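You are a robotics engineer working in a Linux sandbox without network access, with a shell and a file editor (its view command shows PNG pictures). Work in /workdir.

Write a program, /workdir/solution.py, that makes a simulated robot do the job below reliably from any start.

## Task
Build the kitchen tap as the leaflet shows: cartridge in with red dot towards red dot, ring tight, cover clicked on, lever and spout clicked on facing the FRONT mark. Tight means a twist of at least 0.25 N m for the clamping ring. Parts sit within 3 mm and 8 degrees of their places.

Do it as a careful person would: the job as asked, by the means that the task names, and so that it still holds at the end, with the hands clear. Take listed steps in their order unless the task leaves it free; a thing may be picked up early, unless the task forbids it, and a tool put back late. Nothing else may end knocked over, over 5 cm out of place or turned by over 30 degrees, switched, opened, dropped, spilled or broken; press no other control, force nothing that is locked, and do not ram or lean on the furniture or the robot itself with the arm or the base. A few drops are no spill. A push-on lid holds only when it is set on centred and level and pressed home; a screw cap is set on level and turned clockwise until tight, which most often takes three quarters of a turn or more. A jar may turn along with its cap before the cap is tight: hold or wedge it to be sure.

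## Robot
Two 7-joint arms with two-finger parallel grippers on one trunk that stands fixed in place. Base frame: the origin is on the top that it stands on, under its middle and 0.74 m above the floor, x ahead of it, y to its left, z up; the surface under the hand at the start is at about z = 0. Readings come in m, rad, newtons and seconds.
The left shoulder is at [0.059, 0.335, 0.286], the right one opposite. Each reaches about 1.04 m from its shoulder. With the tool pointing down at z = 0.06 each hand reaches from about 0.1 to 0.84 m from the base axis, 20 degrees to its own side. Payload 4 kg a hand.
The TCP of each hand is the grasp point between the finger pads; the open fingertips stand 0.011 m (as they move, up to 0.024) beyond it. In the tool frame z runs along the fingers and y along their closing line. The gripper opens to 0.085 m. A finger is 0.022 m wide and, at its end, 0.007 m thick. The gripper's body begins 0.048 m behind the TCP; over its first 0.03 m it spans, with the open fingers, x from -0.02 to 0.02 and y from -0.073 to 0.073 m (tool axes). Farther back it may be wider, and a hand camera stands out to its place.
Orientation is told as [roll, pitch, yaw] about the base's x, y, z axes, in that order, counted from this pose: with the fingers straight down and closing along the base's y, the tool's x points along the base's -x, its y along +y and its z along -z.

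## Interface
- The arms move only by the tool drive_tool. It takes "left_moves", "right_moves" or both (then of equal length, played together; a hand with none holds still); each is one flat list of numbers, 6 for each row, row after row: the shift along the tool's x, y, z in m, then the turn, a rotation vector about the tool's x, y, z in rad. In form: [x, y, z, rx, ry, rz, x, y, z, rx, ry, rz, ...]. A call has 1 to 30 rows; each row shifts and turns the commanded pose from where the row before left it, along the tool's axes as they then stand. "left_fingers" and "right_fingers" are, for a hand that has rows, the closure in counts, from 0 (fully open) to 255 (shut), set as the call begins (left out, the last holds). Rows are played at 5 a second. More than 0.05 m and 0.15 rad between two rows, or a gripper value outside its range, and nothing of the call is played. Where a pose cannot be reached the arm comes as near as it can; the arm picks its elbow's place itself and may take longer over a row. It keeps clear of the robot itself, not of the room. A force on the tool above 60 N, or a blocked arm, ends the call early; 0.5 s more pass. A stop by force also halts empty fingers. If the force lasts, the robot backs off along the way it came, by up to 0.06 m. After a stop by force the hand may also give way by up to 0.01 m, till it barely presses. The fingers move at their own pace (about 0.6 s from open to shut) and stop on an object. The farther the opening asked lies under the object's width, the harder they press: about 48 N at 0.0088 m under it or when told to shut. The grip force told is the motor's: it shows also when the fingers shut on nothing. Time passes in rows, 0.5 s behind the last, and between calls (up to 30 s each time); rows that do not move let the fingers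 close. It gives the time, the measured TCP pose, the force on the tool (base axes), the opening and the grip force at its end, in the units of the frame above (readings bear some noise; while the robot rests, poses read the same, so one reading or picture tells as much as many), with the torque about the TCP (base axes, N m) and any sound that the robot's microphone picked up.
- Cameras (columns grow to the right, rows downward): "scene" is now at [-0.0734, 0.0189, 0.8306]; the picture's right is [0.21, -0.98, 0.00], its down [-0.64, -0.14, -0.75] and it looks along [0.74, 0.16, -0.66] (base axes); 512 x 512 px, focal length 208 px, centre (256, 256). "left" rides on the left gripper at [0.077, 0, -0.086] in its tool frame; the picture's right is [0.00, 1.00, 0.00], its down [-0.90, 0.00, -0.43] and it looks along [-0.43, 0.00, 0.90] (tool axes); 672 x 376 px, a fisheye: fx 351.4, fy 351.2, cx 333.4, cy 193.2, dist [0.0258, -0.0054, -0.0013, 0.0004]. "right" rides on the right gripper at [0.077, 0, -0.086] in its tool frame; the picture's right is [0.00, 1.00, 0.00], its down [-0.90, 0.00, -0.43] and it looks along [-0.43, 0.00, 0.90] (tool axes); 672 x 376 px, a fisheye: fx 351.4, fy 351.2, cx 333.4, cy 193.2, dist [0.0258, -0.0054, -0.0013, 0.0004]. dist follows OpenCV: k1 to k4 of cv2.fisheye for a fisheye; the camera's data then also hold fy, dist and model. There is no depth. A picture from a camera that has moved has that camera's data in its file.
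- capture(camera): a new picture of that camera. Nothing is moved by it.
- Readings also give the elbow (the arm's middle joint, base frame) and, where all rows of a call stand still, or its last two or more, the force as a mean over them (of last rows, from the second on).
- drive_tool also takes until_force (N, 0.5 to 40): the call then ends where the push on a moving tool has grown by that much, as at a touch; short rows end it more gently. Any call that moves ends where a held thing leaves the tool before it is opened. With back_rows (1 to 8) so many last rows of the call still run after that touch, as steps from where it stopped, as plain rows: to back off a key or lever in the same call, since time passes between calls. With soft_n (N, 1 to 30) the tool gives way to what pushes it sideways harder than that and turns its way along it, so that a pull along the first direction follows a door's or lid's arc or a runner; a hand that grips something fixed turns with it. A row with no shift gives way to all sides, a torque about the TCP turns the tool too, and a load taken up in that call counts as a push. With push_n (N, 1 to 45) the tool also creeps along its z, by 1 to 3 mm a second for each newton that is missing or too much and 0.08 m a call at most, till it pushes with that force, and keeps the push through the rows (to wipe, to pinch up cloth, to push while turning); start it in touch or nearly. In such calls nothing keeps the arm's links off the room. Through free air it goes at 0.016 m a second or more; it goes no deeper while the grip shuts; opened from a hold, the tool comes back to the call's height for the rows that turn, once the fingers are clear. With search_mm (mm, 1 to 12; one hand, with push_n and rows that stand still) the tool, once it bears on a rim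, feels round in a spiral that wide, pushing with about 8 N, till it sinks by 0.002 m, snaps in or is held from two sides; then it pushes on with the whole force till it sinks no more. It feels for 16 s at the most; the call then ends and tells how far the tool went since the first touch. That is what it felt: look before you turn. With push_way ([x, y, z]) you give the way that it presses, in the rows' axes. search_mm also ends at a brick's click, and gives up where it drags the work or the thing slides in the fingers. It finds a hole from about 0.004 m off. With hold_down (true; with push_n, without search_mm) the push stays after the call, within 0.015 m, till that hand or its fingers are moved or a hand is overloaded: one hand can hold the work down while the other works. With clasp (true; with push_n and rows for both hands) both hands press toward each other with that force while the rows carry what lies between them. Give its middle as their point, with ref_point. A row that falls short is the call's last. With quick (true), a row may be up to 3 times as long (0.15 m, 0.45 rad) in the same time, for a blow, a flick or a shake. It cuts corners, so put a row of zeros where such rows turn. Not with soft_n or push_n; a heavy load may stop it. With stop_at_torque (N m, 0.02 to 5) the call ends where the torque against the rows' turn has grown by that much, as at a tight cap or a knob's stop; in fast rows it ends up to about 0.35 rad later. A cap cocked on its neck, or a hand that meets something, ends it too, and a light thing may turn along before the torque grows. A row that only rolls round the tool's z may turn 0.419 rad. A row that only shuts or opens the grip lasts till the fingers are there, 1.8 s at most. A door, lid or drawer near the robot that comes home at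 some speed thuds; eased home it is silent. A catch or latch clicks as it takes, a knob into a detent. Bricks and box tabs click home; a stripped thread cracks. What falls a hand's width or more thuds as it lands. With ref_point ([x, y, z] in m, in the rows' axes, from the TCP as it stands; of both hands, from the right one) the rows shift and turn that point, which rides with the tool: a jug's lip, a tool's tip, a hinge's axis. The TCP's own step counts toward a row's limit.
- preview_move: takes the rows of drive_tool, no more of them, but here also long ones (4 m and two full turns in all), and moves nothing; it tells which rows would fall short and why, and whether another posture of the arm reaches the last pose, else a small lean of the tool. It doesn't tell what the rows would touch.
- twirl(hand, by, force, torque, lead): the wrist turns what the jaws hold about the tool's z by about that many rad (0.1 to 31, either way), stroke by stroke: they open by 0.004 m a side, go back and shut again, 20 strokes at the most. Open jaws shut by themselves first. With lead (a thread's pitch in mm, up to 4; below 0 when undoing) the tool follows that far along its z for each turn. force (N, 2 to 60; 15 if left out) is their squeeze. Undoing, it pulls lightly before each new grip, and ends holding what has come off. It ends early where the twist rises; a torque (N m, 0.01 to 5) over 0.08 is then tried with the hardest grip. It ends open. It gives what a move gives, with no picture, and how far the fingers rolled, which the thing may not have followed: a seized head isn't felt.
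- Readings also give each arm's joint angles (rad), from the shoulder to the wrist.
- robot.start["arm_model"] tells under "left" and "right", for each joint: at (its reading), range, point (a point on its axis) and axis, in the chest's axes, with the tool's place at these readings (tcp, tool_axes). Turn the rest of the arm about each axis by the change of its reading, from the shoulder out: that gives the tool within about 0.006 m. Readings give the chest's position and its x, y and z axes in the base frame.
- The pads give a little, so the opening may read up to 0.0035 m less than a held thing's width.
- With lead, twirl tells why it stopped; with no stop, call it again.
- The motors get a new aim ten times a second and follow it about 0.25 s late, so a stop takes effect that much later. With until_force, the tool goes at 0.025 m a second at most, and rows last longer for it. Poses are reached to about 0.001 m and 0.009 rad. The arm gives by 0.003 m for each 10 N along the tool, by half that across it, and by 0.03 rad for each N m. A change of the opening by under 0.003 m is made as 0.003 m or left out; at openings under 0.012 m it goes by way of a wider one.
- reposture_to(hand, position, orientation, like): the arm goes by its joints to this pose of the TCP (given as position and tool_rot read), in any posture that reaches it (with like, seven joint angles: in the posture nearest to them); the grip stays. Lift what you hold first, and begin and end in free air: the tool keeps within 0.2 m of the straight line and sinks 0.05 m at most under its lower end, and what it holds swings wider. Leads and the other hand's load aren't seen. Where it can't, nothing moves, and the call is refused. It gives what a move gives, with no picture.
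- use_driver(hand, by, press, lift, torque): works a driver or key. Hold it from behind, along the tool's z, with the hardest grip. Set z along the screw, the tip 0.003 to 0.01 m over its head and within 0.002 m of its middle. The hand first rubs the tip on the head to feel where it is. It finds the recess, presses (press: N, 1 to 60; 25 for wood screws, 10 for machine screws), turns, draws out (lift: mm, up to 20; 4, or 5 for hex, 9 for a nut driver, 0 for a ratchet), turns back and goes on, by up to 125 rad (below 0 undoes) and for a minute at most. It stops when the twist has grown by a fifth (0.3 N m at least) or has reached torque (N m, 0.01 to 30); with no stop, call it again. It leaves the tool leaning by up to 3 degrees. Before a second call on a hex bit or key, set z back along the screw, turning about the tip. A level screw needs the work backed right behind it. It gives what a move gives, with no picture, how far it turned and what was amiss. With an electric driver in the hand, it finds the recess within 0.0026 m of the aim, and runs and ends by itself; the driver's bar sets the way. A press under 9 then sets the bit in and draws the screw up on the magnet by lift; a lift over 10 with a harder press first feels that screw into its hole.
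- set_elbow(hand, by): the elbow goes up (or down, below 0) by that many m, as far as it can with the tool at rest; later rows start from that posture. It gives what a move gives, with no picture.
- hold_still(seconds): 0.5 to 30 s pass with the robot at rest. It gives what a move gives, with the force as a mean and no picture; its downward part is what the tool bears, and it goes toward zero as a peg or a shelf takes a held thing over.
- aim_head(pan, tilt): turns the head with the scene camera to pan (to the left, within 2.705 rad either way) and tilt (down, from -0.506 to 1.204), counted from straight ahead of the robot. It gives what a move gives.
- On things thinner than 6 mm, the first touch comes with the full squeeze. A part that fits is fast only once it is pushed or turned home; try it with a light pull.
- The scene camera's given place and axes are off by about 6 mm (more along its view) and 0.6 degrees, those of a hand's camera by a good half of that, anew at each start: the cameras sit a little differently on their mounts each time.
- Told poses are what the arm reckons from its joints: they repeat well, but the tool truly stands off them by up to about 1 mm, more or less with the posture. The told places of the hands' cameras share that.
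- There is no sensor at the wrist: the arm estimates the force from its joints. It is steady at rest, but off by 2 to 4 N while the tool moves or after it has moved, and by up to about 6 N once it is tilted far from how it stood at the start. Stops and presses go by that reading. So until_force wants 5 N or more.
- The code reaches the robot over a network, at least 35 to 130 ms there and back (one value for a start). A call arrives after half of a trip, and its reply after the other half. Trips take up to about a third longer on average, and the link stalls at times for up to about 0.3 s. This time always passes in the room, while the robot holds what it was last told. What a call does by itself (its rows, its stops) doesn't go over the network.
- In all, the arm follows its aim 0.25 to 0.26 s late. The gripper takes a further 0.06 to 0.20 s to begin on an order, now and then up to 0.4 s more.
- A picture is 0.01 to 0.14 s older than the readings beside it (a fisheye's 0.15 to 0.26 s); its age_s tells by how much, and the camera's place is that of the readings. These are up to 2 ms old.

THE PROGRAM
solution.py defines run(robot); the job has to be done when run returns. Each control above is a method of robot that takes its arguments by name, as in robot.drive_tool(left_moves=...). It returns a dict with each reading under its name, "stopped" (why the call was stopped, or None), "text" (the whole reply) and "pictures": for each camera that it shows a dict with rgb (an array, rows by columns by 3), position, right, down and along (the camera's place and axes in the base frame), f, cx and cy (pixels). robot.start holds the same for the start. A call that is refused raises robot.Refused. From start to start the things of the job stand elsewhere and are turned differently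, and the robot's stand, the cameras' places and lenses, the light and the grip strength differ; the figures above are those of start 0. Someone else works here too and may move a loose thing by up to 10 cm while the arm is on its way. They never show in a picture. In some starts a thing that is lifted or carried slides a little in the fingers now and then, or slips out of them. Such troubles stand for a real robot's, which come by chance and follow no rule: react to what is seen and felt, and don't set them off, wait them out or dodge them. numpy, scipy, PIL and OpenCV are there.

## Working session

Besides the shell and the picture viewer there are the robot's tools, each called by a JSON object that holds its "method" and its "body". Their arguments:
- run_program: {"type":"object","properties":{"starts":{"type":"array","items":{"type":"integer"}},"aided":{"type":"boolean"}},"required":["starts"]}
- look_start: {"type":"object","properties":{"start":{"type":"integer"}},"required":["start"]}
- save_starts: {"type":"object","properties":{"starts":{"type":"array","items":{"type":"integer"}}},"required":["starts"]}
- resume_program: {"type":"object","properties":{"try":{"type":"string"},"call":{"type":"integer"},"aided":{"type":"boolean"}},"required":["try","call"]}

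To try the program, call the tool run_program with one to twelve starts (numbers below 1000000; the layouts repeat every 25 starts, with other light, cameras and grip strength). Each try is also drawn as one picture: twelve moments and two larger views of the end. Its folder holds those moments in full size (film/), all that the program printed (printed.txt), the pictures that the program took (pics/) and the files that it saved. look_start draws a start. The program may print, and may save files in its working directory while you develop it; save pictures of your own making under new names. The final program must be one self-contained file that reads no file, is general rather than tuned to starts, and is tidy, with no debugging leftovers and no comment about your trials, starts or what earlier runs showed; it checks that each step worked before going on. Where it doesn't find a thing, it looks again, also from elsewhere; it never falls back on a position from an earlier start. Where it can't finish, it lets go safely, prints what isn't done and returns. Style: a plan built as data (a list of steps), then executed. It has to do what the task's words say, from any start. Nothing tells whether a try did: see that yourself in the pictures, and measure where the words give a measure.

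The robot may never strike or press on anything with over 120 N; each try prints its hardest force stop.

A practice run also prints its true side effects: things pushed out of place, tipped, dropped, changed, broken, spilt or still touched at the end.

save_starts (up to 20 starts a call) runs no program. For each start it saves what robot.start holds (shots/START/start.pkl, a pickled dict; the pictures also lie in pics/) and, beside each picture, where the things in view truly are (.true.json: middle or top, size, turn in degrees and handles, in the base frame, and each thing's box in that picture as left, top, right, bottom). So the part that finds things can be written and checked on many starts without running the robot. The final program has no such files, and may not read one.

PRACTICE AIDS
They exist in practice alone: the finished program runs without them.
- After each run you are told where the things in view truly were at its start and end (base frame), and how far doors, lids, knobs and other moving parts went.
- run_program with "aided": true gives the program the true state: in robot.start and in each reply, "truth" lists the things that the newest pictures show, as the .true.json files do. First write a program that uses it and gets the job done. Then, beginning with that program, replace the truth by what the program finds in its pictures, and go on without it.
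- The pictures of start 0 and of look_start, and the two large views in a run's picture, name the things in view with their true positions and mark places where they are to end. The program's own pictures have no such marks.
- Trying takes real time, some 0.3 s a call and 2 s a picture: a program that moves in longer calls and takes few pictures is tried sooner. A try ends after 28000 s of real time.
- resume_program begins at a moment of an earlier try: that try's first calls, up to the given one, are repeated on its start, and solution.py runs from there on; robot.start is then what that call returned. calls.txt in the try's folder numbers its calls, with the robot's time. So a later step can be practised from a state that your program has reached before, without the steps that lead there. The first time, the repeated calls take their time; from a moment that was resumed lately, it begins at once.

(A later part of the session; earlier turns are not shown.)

View /workdir/runs/045_start409/film.png

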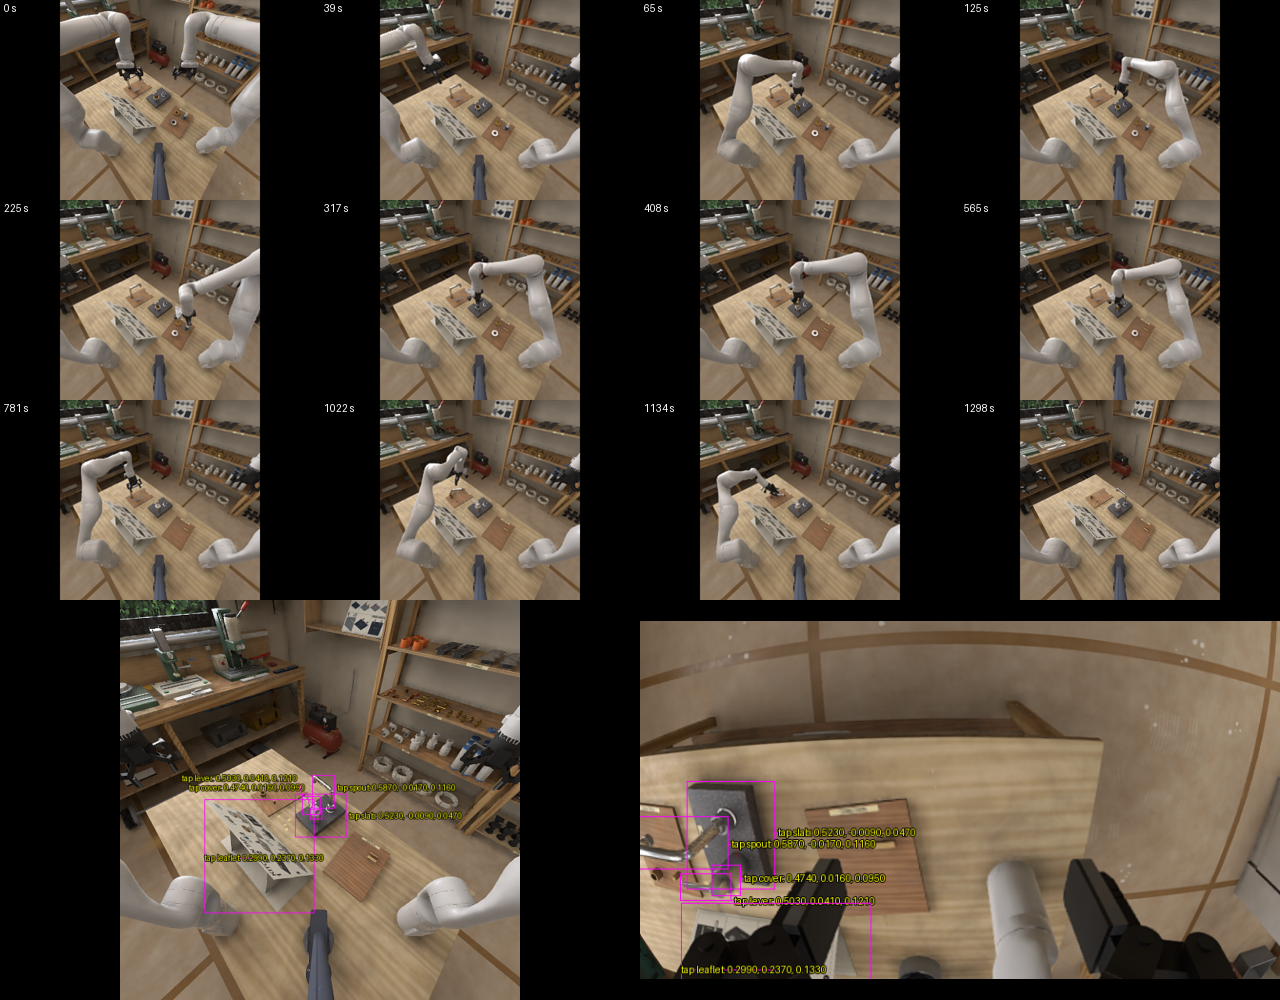

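```bash
cd /workdir && head -c 1500 runs/045_start409/calls.txt; echo; grep -n -i "twirl" runs/045_start409/calls.txt | cut -c1-300; grep -c "" runs/045_start409/calls.txt; grep -n -i -E "snap|click|pop|thud|heard" runs/045_start409/calls.txt | cut -c1-250 | head; cat runs/045_start409/printed.txt
```

```text
1 1.4 s drive_tool
2 2.8 s drive_tool
3 8.6 s reposture_to
4 14.2 s reposture_to
5 19.7 s reposture_to
6 25.2 s reposture_to
7 26.4 s aim_head
8 27.7 s hold_still
9 27.9 s capture
10 38.8 s reposture_to
11 43.6 s reposture_to
12 44.9 s hold_still
13 45.1 s capture
14 49.6 s reposture_to
15 51.0 s hold_still
16 51.1 s capture
17 54.2 s reposture_to
18 55.5 s hold_still
19 55.7 s capture
20 59.9 s reposture_to
21 61.2 s hold_still
22 61.3 s capture
23 63.5 s reposture_to
24 64.8 s hold_still
25 64.9 s capture
26 67.4 s reposture_to
27 68.7 s hold_still
28 68.8 s capture
29 79.4 s reposture_to
30 81.8 s reposture_to
31 83.1 s hold_still
32 83.2 s capture
33 89.6 s reposture_to
34 90.9 s hold_still
35 91.0 s capture
36 97.3 s reposture_to
37 98.6 s hold_still
38 98.8 s capture
39 111.6 s reposture_to
40 117.7 s reposture_to
41 119.0 s hold_still
42 119.1 s capture
43 123.7 s reposture_to
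44 125.0 s hold_still
45 125.1 s capture
46 127.7 s reposture_to
47 129.0 s hold_still
48 129.2 s capture
49 132.8 s reposture_to
50 134.2 s hold_still
51 134.3 s capture
52 137.5 s reposture_to
53 138.8 s hold_still
54 138.9 s capture
55 141.2 s reposture_to
56 142.5 s hold_still
57 142.6 s capture
58 153.9 s reposture_to
59 158.0 s reposture_to
60 159.3 s hold_still
61 159.4 s capture
62 165.5 s reposture_to
63 166.8 s hold_still
64 166.9 s capture
65 172.8 s reposture_to
66 174.1 s hold_still
67 174.2 s capture
68 207.8 s reposture_to
69 209.1 s hold_still
70 209.3 s capture
71 214.7 s repostu
217:217 496.5 s twirl
227:227 516.3 s twirl
237:237 536.1 s twirl
247:247 555.9 s twirl
257:257 575.8 s twirl
267:267 595.6 s twirl
277:277 624.7 s twirl
607
Done: cartridge in, red dot towards red dot
Done: clamping ring tight
Done: cover clicked on
Done: lever clicked on, facing FRONT
Setback: the spout slipped out of the fingers
Done: spout clicked in, facing FRONT
```

```bash
cd /workdir
cp -r dev/src dev/src_045; cp solution.py dev/solution_045.py
```

```text
(no output)
```

{"method": "run_program", "body": {"starts": [412,413,414,415,416,417,418,419,420,421,422,423]}}

```text
start 412: the program ran to its end; ended at 1028 s after 515 calls; force stops 0; side effects: none; picture: runs/046_start412/film.png
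truly, at the start (base frame, m): tap slab middle [0.472, 0.066, 0.047], turned -51.0 degrees; tap cartridge middle [0.279, -0.241, 0.052], turned 34.0 degrees; clamping ring middle [0.348, -0.194, 0.016], turned 34.0 degrees; tap cover middle [0.249, -0.153, 0.018], turned 166.0 degrees; tap lever middle [0.593, 0.178, 0.029], turned 45.0 degrees; tap spout middle [0.665, 0.233, 0.08], turned 45.0 degrees; tap leaflet middle [0.299, 0.224, 0.133], turned 47.0 degrees; valve parts board middle [0.283, -0.172, 0.009], turned 34.0 degrees; spout parts board middle [0.636, 0.198, 0.018], turned 45.0 degrees
truly, at the end (base frame, m): tap slab middle [0.472, 0.066, 0.047], turned -51.0 degrees; tap cartridge middle [0.52, 0.038, 0.088], turned -52.0 degrees; tap cover middle [0.52, 0.038, 0.095], turned 114.0 degrees; tap lever middle [0.49, 0.014, 0.121], turned -52.0 degrees; tap spout middle [0.409, 0.076, 0.116], turned -50.0 degrees; tap leaflet middle [0.299, 0.224, 0.133], turned 47.0 degrees
Done: cartridge in, red dot towards red dot
Done: clamping ring tight
Done: cover clicked on
Done: lever clicked on, facing FRONT
Done: spout clicked in, facing FRONT

start 413: the program ran to its end; ended at 1055 s after 537 calls; force stops 0; side effects: none; picture: runs/046_start413/film.png
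truly, at the start (base frame, m): tap slab middle [0.484, 0.001, 0.047], turned 33.0 degrees; tap cartridge middle [0.306, -0.21, 0.052], turned 45.0 degrees; clamping ring middle [0.366, -0.151, 0.016], turned 45.0 degrees; tap cover middle [0.272, -0.129, 0.018], turned 22.0 degrees; tap lever middle [0.599, 0.182, 0.029], turned 44.0 degrees; tap spout middle [0.672, 0.236, 0.08], turned 44.0 degrees; tap leaflet middle [0.359, 0.289, 0.133], turned 39.0 degrees; valve parts board middle [0.297, -0.141, 0.009], turned 45.0 degrees; spout parts board middle [0.643, 0.201, 0.018], turned 44.0 degrees
truly, at the end (base frame, m): tap slab middle [0.484, 0.001, 0.047], turned 33.0 degrees; tap cover middle [0.517, 0.046, 0.095], turned -6.0 degrees; tap lever middle [0.538, 0.014, 0.121], turned 33.0 degrees; tap spout middle [0.467, -0.061, 0.116], turned 33.0 degrees; tap leaflet middle [0.359, 0.289, 0.133], turned 39.0 degrees
Done: cartridge in, red dot towards red dot
Setback: the clamping ring is no longer where it was
Done: clamping ring tight
Done: cover clicked on
Done: lever clicked on, facing FRONT
Done: spout clicked in, facing FRONT

start 414: the program ran to its end; ended at 1078 s after 551 calls; force stops 0; side effects: none; picture: runs/046_start414/film.png
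truly, at the start (base frame, m): tap slab middle [0.442, 0.06, 0.047], turned 51.0 degrees; tap cartridge middle [0.294, -0.221, 0.052], turned 48.0 degrees; clamping ring middle [0.335, -0.164, 0.016], turned -175.0 degrees; tap cover middle [0.248, -0.123, 0.018], turned 48.0 degrees; tap lever middle [0.61, 0.2, 0.029], turned 38.0 degrees; tap spout middle [0.688, 0.246, 0.08], turned 38.0 degrees; tap leaflet middle [0.283, 0.203, 0.133], turned 44.0 degrees; valve parts board middle [0.281, -0.153, 0.009], turned 48.0 degrees; spout parts board middle [0.655, 0.215, 0.018], turned 38.0 degrees
truly, at the end (base frame, m): tap slab middle [0.442, 0.06, 0.047], turned 51.0 degrees; tap cover middle [0.459, 0.114, 0.095], turned 10.0 degrees; tap lever middle [0.489, 0.09, 0.121], turned 51.0 degrees; tap spout middle [0.445, -0.003, 0.116], turned 51.0 degrees; tap leaflet middle [0.283, 0.203, 0.133], turned 44.0 degrees
Done: cartridge in, red dot towards red dot
Setback: the fingers missed the clamping ring
Done: clamping ring tight
Done: cover clicked on
Done: lever clicked on, facing FRONT
Done: spout clicked in, facing FRONT

start 415: the program ran to its end; ended at 1026 s after 533 calls; force stops 0; side effects: none; picture: runs/046_start415/film.png
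truly, at the start (base frame, m): tap slab middle [0.514, 0.029, 0.047], turned -38.0 degrees; tap cartridge middle [0.332, -0.214, 0.052], turned 52.0 degrees; clamping ring middle [0.384, -0.147, 0.016], turned 52.0 degrees; tap cover middle [0.287, -0.109, 0.018], turned 48.0 degrees; tap lever middle [0.611, 0.189, 0.029], turned 49.0 degrees; tap spout middle [0.679, 0.25, 0.08], turned 49.0 degrees; tap leaflet middle [0.312, 0.245, 0.133], turned 46.0 degrees; valve parts board middle [0.315, -0.147, 0.009], turned 52.0 degrees; spout parts board middle [0.653, 0.213, 0.018], turned 50.0 degrees
truly, at the end (base frame, m): tap slab middle [0.514, 0.029, 0.047], turned -38.0 degrees; tap cover middle [0.567, 0.013, 0.095], turned 6.0 degrees; tap lever middle [0.543, -0.017, 0.121], turned -38.0 degrees; tap spout middle [0.45, 0.026, 0.116], turned -38.0 degrees; tap leaflet middle [0.312, 0.245, 0.133], turned 46.0 degrees
Done: cartridge in, red dot towards red dot
Setback: the clamping ring is no longer where it was
Done: clamping ring tight
Done: cover clicked on
Done: lever clicked on, facing FRONT
Done: spout clicked in, facing FRONT

start 416: the program ran to its end; ended at 1024 s after 520 calls; force stops 0; side effects: none; picture: runs/046_start416/film.png
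truly, at the start (base frame, m): tap slab middle [0.507, -0.007, 0.047], turned 94.0 degrees; tap cartridge middle [0.518, -0.304, 0.052], turned 95.0 degrees; clamping ring middle [0.511, -0.221, 0.016], turned 95.0 degrees; tap cover middle [0.415, -0.271, 0.018], turned 95.0 degrees; tap lever middle [0.44, 0.199, 0.029], turned 85.0 degrees; tap spout middle [0.46, 0.288, 0.08], turned 85.0 degrees; spout parts board middle [0.46, 0.243, 0.018], turned 85.0 degrees; valve parts board middle [0.46, -0.267, 0.009], turned 95.0 degrees; tap leaflet middle [0.192, 0.003, 0.133], turned 89.0 degrees
truly, at the end (base frame, m): tap slab middle [0.507, -0.007, 0.047], turned 94.0 degrees; tap cover middle [0.483, 0.044, 0.095], turned 129.0 degrees; tap lever middle [0.521, 0.046, 0.121], turned 94.0 degrees; tap spout middle [0.553, -0.051, 0.116], turned 95.0 degrees
Done: cartridge in, red dot towards red dot
Done: clamping ring tight
Done: cover clicked on
Done: lever clicked on, facing FRONT
Done: spout clicked in, facing FRONT

start 417: the program ran to its end; ended at 1489 s after 765 calls; force stops 0; side effects: none; picture: runs/046_start417/film.png
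truly, at the start (base frame, m): tap slab middle [0.483, 0.006, 0.047], turned -37.0 degrees; tap cartridge middle [0.292, -0.228, 0.052], turned 37.0 degrees; clamping ring middle [0.357, -0.202, 0.016], turned 83.0 degrees; tap cover middle [0.266, -0.122, 0.018], turned 37.0 degrees; tap lever middle [0.578, 0.146, 0.015], turned -1.0 degrees; tap spout middle [0.641, 0.216, 0.08], turned 49.0 degrees; tap leaflet middle [0.296, 0.233, 0.133], turned 44.0 degrees; spout parts board middle [0.616, 0.178, 0.018], turned 49.0 degrees; valve parts board middle [0.293, -0.158, 0.009], turned 37.0 degrees
truly, at the end (base frame, m): tap slab middle [0.483, 0.006, 0.047], turned -37.0 degrees; tap cover middle [0.536, -0.01, 0.095], turned -31.0 degrees; tap lever middle [0.513, -0.04, 0.121], turned -38.0 degrees; tap spout middle [0.42, 0.001, 0.116], turned -36.0 degrees; tap leaflet middle [0.296, 0.233, 0.133], turned 44.0 degrees
Done: cartridge in, red dot towards red dot
Setback: the clamping ring slipped out of the fingers
Done: clamping ring tight
Setback: the cover slipped out of the fingers
Setback: the cover slipped out of the fingers
Setback: the cover slipped out of the fingers
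Done: cover clicked on
Done: lever clicked on, facing FRONT
Done: spout clicked in, facing FRONT

start 418: the program ran to its end; ended at 1572 s after 688 calls; force stops 0; side effects: none; picture: runs/046_start418/film.png
truly, at the start (base frame, m): tap slab middle [0.478, 0.017, 0.047], turned -4.0 degrees; tap cartridge middle [0.291, -0.226, 0.052], turned 43.0 degrees; clamping ring middle [0.348, -0.148, 0.016], turned 170.0 degrees; tap cover middle [0.254, -0.124, 0.018], turned 43.0 degrees; tap lever middle [0.597, 0.185, 0.015], turned 131.0 degrees; tap spout middle [0.665, 0.233, 0.08], turned 45.0 degrees; tap leaflet middle [0.375, 0.301, 0.133], turned 42.0 degrees; valve parts board middle [0.284, -0.157, 0.009], turned 43.0 degrees; spout parts board middle [0.636, 0.198, 0.018], turned 45.0 degrees
truly, at the end (base frame, m): tap slab middle [0.478, 0.017, 0.047], turned -4.0 degrees; tap cover middle [0.531, 0.033, 0.095], turned 14.0 degrees; tap lever middle [0.529, -0.005, 0.121], turned -5.0 degrees; tap spout middle [0.428, -0.022, 0.116], turned -3.0 degrees; tap leaflet middle [0.375, 0.301, 0.133], turned 42.0 degrees
Done: cartridge in, red dot towards red dot
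Done: clamping ring tight
Done: cover clicked on
Done: lever clicked on, facing FRONT
Done: spout clicked in, facing FRONT

start 419: the program ran to its end; ended at 970 s after 508 calls; force stops 0; side effects: none; picture: runs/046_start419/film.png
truly, at the start (base frame, m): tap slab middle [0.504, -0.033, 0.047], turned -64.0 degrees; tap cartridge middle [0.275, -0.234, 0.052], turned 40.0 degrees; clamping ring middle [0.34, -0.181, 0.016], turned 40.0 degrees; tap cover middle [0.247, -0.152, 0.018], turned -151.0 degrees; tap lever middle [0.601, 0.194, 0.029], turned 38.0 degrees; tap spout middle [0.679, 0.24, 0.08], turned 38.0 degrees; tap leaflet middle [0.267, 0.206, 0.133], turned 42.0 degrees; spout parts board middle [0.647, 0.209, 0.018], turned 38.0 degrees; valve parts board middle [0.272, -0.165, 0.009], turned 40.0 degrees
truly, at the end (base frame, m): tap slab middle [0.504, -0.033, 0.047], turned -64.0 degrees; tap cover middle [0.545, -0.071, 0.095], turned 176.0 degrees; tap lever middle [0.51, -0.087, 0.121], turned -64.0 degrees; tap spout middle [0.445, -0.009, 0.116], turned -63.0 degrees; tap leaflet middle [0.267, 0.206, 0.133], turned 42.0 degrees
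Done: cartridge in, red dot towards red dot
Done: clamping ring tight
Done: cover clicked on
Done: lever clicked on, facing FRONT
Done: spout clicked in, facing FRONT

start 420: the program ran to its end; ended at 1036 s after 526 calls; force stops 0; side effects: none; picture: runs/046_start420/film.png
truly, at the start (base frame, m): tap slab middle [0.51, 0.005, 0.047], turned 73.0 degrees; tap cartridge middle [0.516, -0.291, 0.052], turned 89.0 degrees; clamping ring middle [0.533, -0.224, 0.016], turned 111.0 degrees; tap cover middle [0.416, -0.248, 0.018], turned 89.0 degrees; tap lever middle [0.446, 0.217, 0.029], turned 86.0 degrees; tap spout middle [0.463, 0.306, 0.08], turned 86.0 degrees; spout parts board middle [0.465, 0.261, 0.018], turned 86.0 degrees; valve parts board middle [0.461, -0.248, 0.009], turned 89.0 degrees; tap leaflet middle [0.205, -0.035, 0.133], turned 85.0 degrees
truly, at the end (base frame, m): tap slab middle [0.51, 0.005, 0.047], turned 73.0 degrees; tap cover middle [0.506, 0.061, 0.095], turned 98.0 degrees; tap lever middle [0.543, 0.049, 0.121], turned 73.0 degrees; tap spout middle [0.536, -0.053, 0.116], turned 74.0 degrees
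Done: cartridge in, red dot towards red dot
Done: clamping ring tight
Done: cover clicked on
Done: lever clicked on, facing FRONT
Done: spout clicked in, facing FRONT

start 421: the program ran to its end; ended at 1068 s after 532 calls; force stops 0; side effects: none; picture: runs/046_start421/film.png
truly, at the start (base frame, m): tap slab middle [0.46, 0.032, 0.047], turned -8.0 degrees; tap cartridge middle [0.306, -0.262, 0.052], turned 110.0 degrees; clamping ring middle [0.351, -0.176, 0.016], turned 57.0 degrees; tap cover middle [0.244, -0.156, 0.018], turned 57.0 degrees; tap lever middle [0.625, 0.215, 0.029], turned 41.0 degrees; tap spout middle [0.701, 0.265, 0.08], turned 41.0 degrees; tap leaflet middle [0.366, 0.286, 0.133], turned 46.0 degrees; valve parts board middle [0.282, -0.181, 0.009], turned 57.0 degrees; spout parts board middle [0.67, 0.232, 0.018], turned 41.0 degrees
truly, at the end (base frame, m): tap slab middle [0.46, 0.032, 0.047], turned -8.0 degrees; tap cover middle [0.514, 0.044, 0.095], turned 19.0 degrees; tap lever middle [0.509, 0.006, 0.121], turned -8.0 degrees; tap spout middle [0.407, -0.004, 0.116], turned -8.0 degrees; tap leaflet middle [0.366, 0.286, 0.133], turned 46.0 degrees
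Done: cartridge in, red dot towards red dot
Done: clamping ring tight
Done: cover clicked on
Done: lever clicked on, facing FRONT
Done: spout clicked in, facing FRONT

start 422: the program ran to its end; ended at 1158 s after 562 calls; force stops 0; side effects: none; picture: runs/046_start422/film.png
truly, at the start (base frame, m): tap slab middle [0.497, -0.052, 0.047], turned -46.0 degrees; tap cartridge middle [0.311, -0.234, 0.052], turned 54.0 degrees; clamping ring middle [0.361, -0.166, 0.016], turned 54.0 degrees; tap cover middle [0.244, -0.155, 0.018], turned -26.0 degrees; tap lever middle [0.589, 0.165, 0.029], turned 47.0 degrees; tap spout middle [0.659, 0.223, 0.08], turned 47.0 degrees; tap leaflet middle [0.234, 0.172, 0.133], turned 46.0 degrees; valve parts board middle [0.292, -0.168, 0.009], turned 54.0 degrees; spout parts board middle [0.632, 0.187, 0.018], turned 47.0 degrees
truly, at the end (base frame, m): tap slab middle [0.497, -0.052, 0.047], turned -46.0 degrees; tap cover middle [0.548, -0.076, 0.095], turned -72.0 degrees; tap lever middle [0.519, -0.103, 0.121], turned -47.0 degrees; tap spout middle [0.434, -0.047, 0.116], turned -46.0 degrees
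Done: cartridge in, red dot towards red dot
Setback: the clamping ring slipped out of the fingers
Done: clamping ring tight
Done: cover clicked on
Done: lever clicked on, facing FRONT
Done: spout clicked in, facing FRONT

start 423: the program ran to its end; ended at 1227 s after 599 calls; force stops 0; side effects: none; picture: runs/046_start423/film.png
truly, at the start (base frame, m): tap slab middle [0.483, -0.023, 0.047], turned -52.0 degrees; tap cartridge middle [0.341, -0.293, 0.026], turned 57.0 degrees; clamping ring middle [0.337, -0.174, 0.016], turned 54.0 degrees; tap cover middle [0.231, -0.148, 0.018], turned 54.0 degrees; tap lever middle [0.61, 0.195, 0.029], turned 43.0 degrees; tap spout middle [0.684, 0.248, 0.08], turned 43.0 degrees; tap leaflet middle [0.242, 0.17, 0.133], turned 42.0 degrees; spout parts board middle [0.654, 0.214, 0.018], turned 43.0 degrees; valve parts board middle [0.267, -0.175, 0.009], turned 54.0 degrees
truly, at the end (base frame, m): tap slab middle [0.483, -0.023, 0.047], turned -52.0 degrees; tap cover middle [0.531, -0.051, 0.095], turned 33.0 degrees; tap lever middle [0.501, -0.075, 0.121], turned -52.0 degrees; tap spout middle [0.42, -0.011, 0.116], turned -52.0 degrees
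Done: cartridge in, red dot towards red dot
Done: clamping ring tight
Setback: the cover is no longer where it was
Done: cover clicked on
Done: lever clicked on, facing FRONT
Done: spout clicked in, facing FRONT
```

View /workdir/runs/046_start418/film.png

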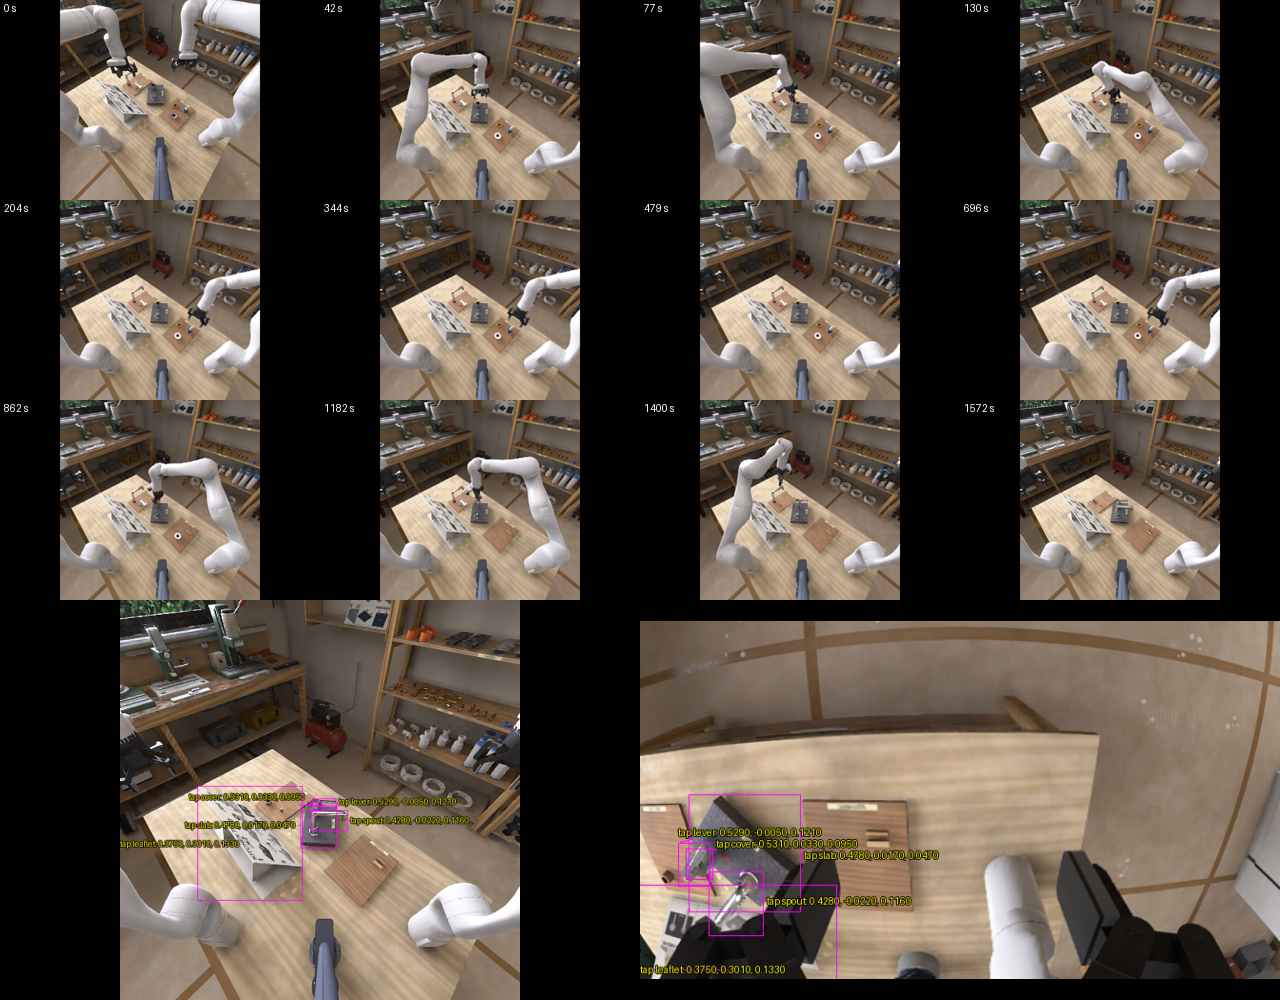

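```bash
cd /workdir && cat > tmp/ends.py <<'EOF'
import numpy as np
# start: slab x y yaw | cover x y z | lever x y z yaw | spout x y z yaw
E = {
400:(.54,.008,6, .59,.034,.095, .594,-.005,.121,6, .497,-.038,.116,6),
401:(.462,.017,-58, .506,-.017,.095, .474,-.037,.121,-58, .401,.036,.116,-59),
402:(.492,-.009,36, .522,.037,.095, .545,.006,.121,36, .478,-.072,.116,36),
403:(.468,.001,43, .493,.051,.095, .519,.023,.121,43, .462,-.063,.116,43),
404:(.501,-.008,64, .505,.047,.095, .54,.031,.121,64, .517,-.07,.116,64),
405:(.469,.031,-50, .518,.004,.095, .488,-.02,.121,-50, .406,.041,.116,-50),
406:(.441,.07,133, .391,.095,.095, .42,.121,.121,132, .504,.065,.116,134),
407:(.419,.071,-133, .398,.019,.095, .369,.045,.121,-132, .419,.134,.116,-131),
408:(.453,.046,60, .462,.101,.095, .496,.083,.121,61, .465,-.017,.116,59),
409:(.523,-.009,132, .474,.016,.095, .503,.041,.121,132, .587,-.017,.116,132),
410:(.421,0,43, .445,.05,.095, .472,.022,.121,42, .414,-.063,.116,43),
411:(.521,-.018,-50, .57,-.045,.095, .54,-.07,.121,-50, .459,-.01,.116,-49),
412:(.472,.066,-51, .52,.038,.095, .49,.014,.121,-52, .409,.076,.116,-50),
413:(.484,.001,33, .517,.046,.095, .538,.014,.121,33, .467,-.061,.116,33),
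414:(.442,.06,51, .459,.114,.095, .489,.09,.121,51, .445,-.003,.116,51),
415:(.514,.029,-38, .567,.013,.095, .543,-.017,.121,-38, .45,.026,.116,-38),
416:(.507,-.007,94, .483,.044,.095, .521,.046,.121,94, .553,-.051,.116,95),
417:(.483,.006,-37, .536,-.01,.095, .513,-.04,.121,-38, .42,.001,.116,-36),
418:(.478,.017,-4, .531,.033,.095, .529,-.005,.121,-5, .428,-.022,.116,-3),
419:(.504,-.033,-64, .545,-.071,.095, .51,-.087,.121,-64, .445,-.009,.116,-63),
420:(.51,.005,73, .506,.061,.095, .543,.049,.121,73, .536,-.053,.116,74),
421:(.46,.032,-8, .514,.044,.095, .509,.006,.121,-8, .407,-.004,.116,-8),
422:(.497,-.052,-46, .548,-.076,.095, .519,-.103,.121,-47, .434,-.047,.116,-46),
423:(.483,-.023,-52, .531,-.051,.095, .501,-.075,.121,-52, .42,-.011,.116,-52)}
R=[]
for k,v in E.items():
    a=np.radians(v[2]);M=np.array([[np.cos(a),np.sin(a)],[-np.sin(a),np.cos(a)]])
    loc=lambda x,y:M@(np.array([x,y])-v[:2])*1000
    R.append([*loc(v[3],v[4]),*loc(v[6],v[7]),v[9]-v[2],*loc(v[10],v[11]),v[13]-v[2]])
R=np.array(R);np.set_printoptions(precision=1,suppress=True)
print('cover xy, lever xy yaw, spout xy yaw (slab frame, mm/deg)');print('median',np.median(R,0));print('max dev',np.abs(R-np.median(R,0)).max(0))
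EOF
python tmp/ends.py; cat runs/04[56]_*/printed.txt | grep -v Done | sort | uniq -c
for s in 418 414; do echo $s; awk '{t=$2; if (t-p>20) print; p=t}' runs/046_start$s/calls.txt; done; ls runs/046_start414/pics | head -60 | tr '\n' ' '; md5sum solution.py runs/04[56]_*/solution.py | cut -c1-32 | sort | uniq -c
```

```text
cover xy, lever xy yaw, spout xy yaw (slab frame, mm/deg)
median [ 52.1  20.   52.1 -18.6   0.  -47.7 -42.2   0. ]
max dev [1.  0.9 1.5 1.  1.  1.7 1.  2. ]
      2 Setback: the cartridge slipped out of the fingers
      2 Setback: the clamping ring is no longer where it was
      2 Setback: the clamping ring slipped out of the fingers
      1 Setback: the cover is no longer where it was
      4 Setback: the cover slipped out of the fingers
      1 Setback: the fingers missed the clamping ring
      1 Setback: the lever slipped out of the fingers
      1 Setback: the spout slipped out of the fingers
418
68 203.7 s reposture_to
89 290.8 s reposture_to
125 428.2 s reposture_to
135 479.1 s reposture_to
152 547.4 s reposture_to
167 609.3 s reposture_to
177 656.7 s reposture_to
414
66 199.9 s reposture_to
000_left.json 000_left.png 000_right.json 000_right.png 000_scene.json 000_scene.png 011_scene.json 011_scene.png 015_left.json 015_left.png 019_left.json 019_left.png 023_left.json 023_left.png 026_left.json 026_left.png 030_left.json 030_left.png 033_left.json 033_left.png 039_left.json 039_left.png 043_left.json 043_left.png 047_left.json 047_left.png 053_right.json 053_right.png 057_right.json 057_right.png 060_right.json 060_right.png 064_right.json 064_right.png 067_right.json 067_right.png 071_right.json 071_right.png 076_right.json 076_right.png 080_right.json 080_right.png 084_right.json 084_right.png 088_right.json 088_right.png 091_right.json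 091_right.png 096_right.json 096_right.png 109_right.json 109_right.png 117_right.json 117_right.png 128_right.json 128_right.png 145_right.json 145_right.png 156_left.json 156_left.png      25 ef44262e90d605bf40c99748cabc33fd
```

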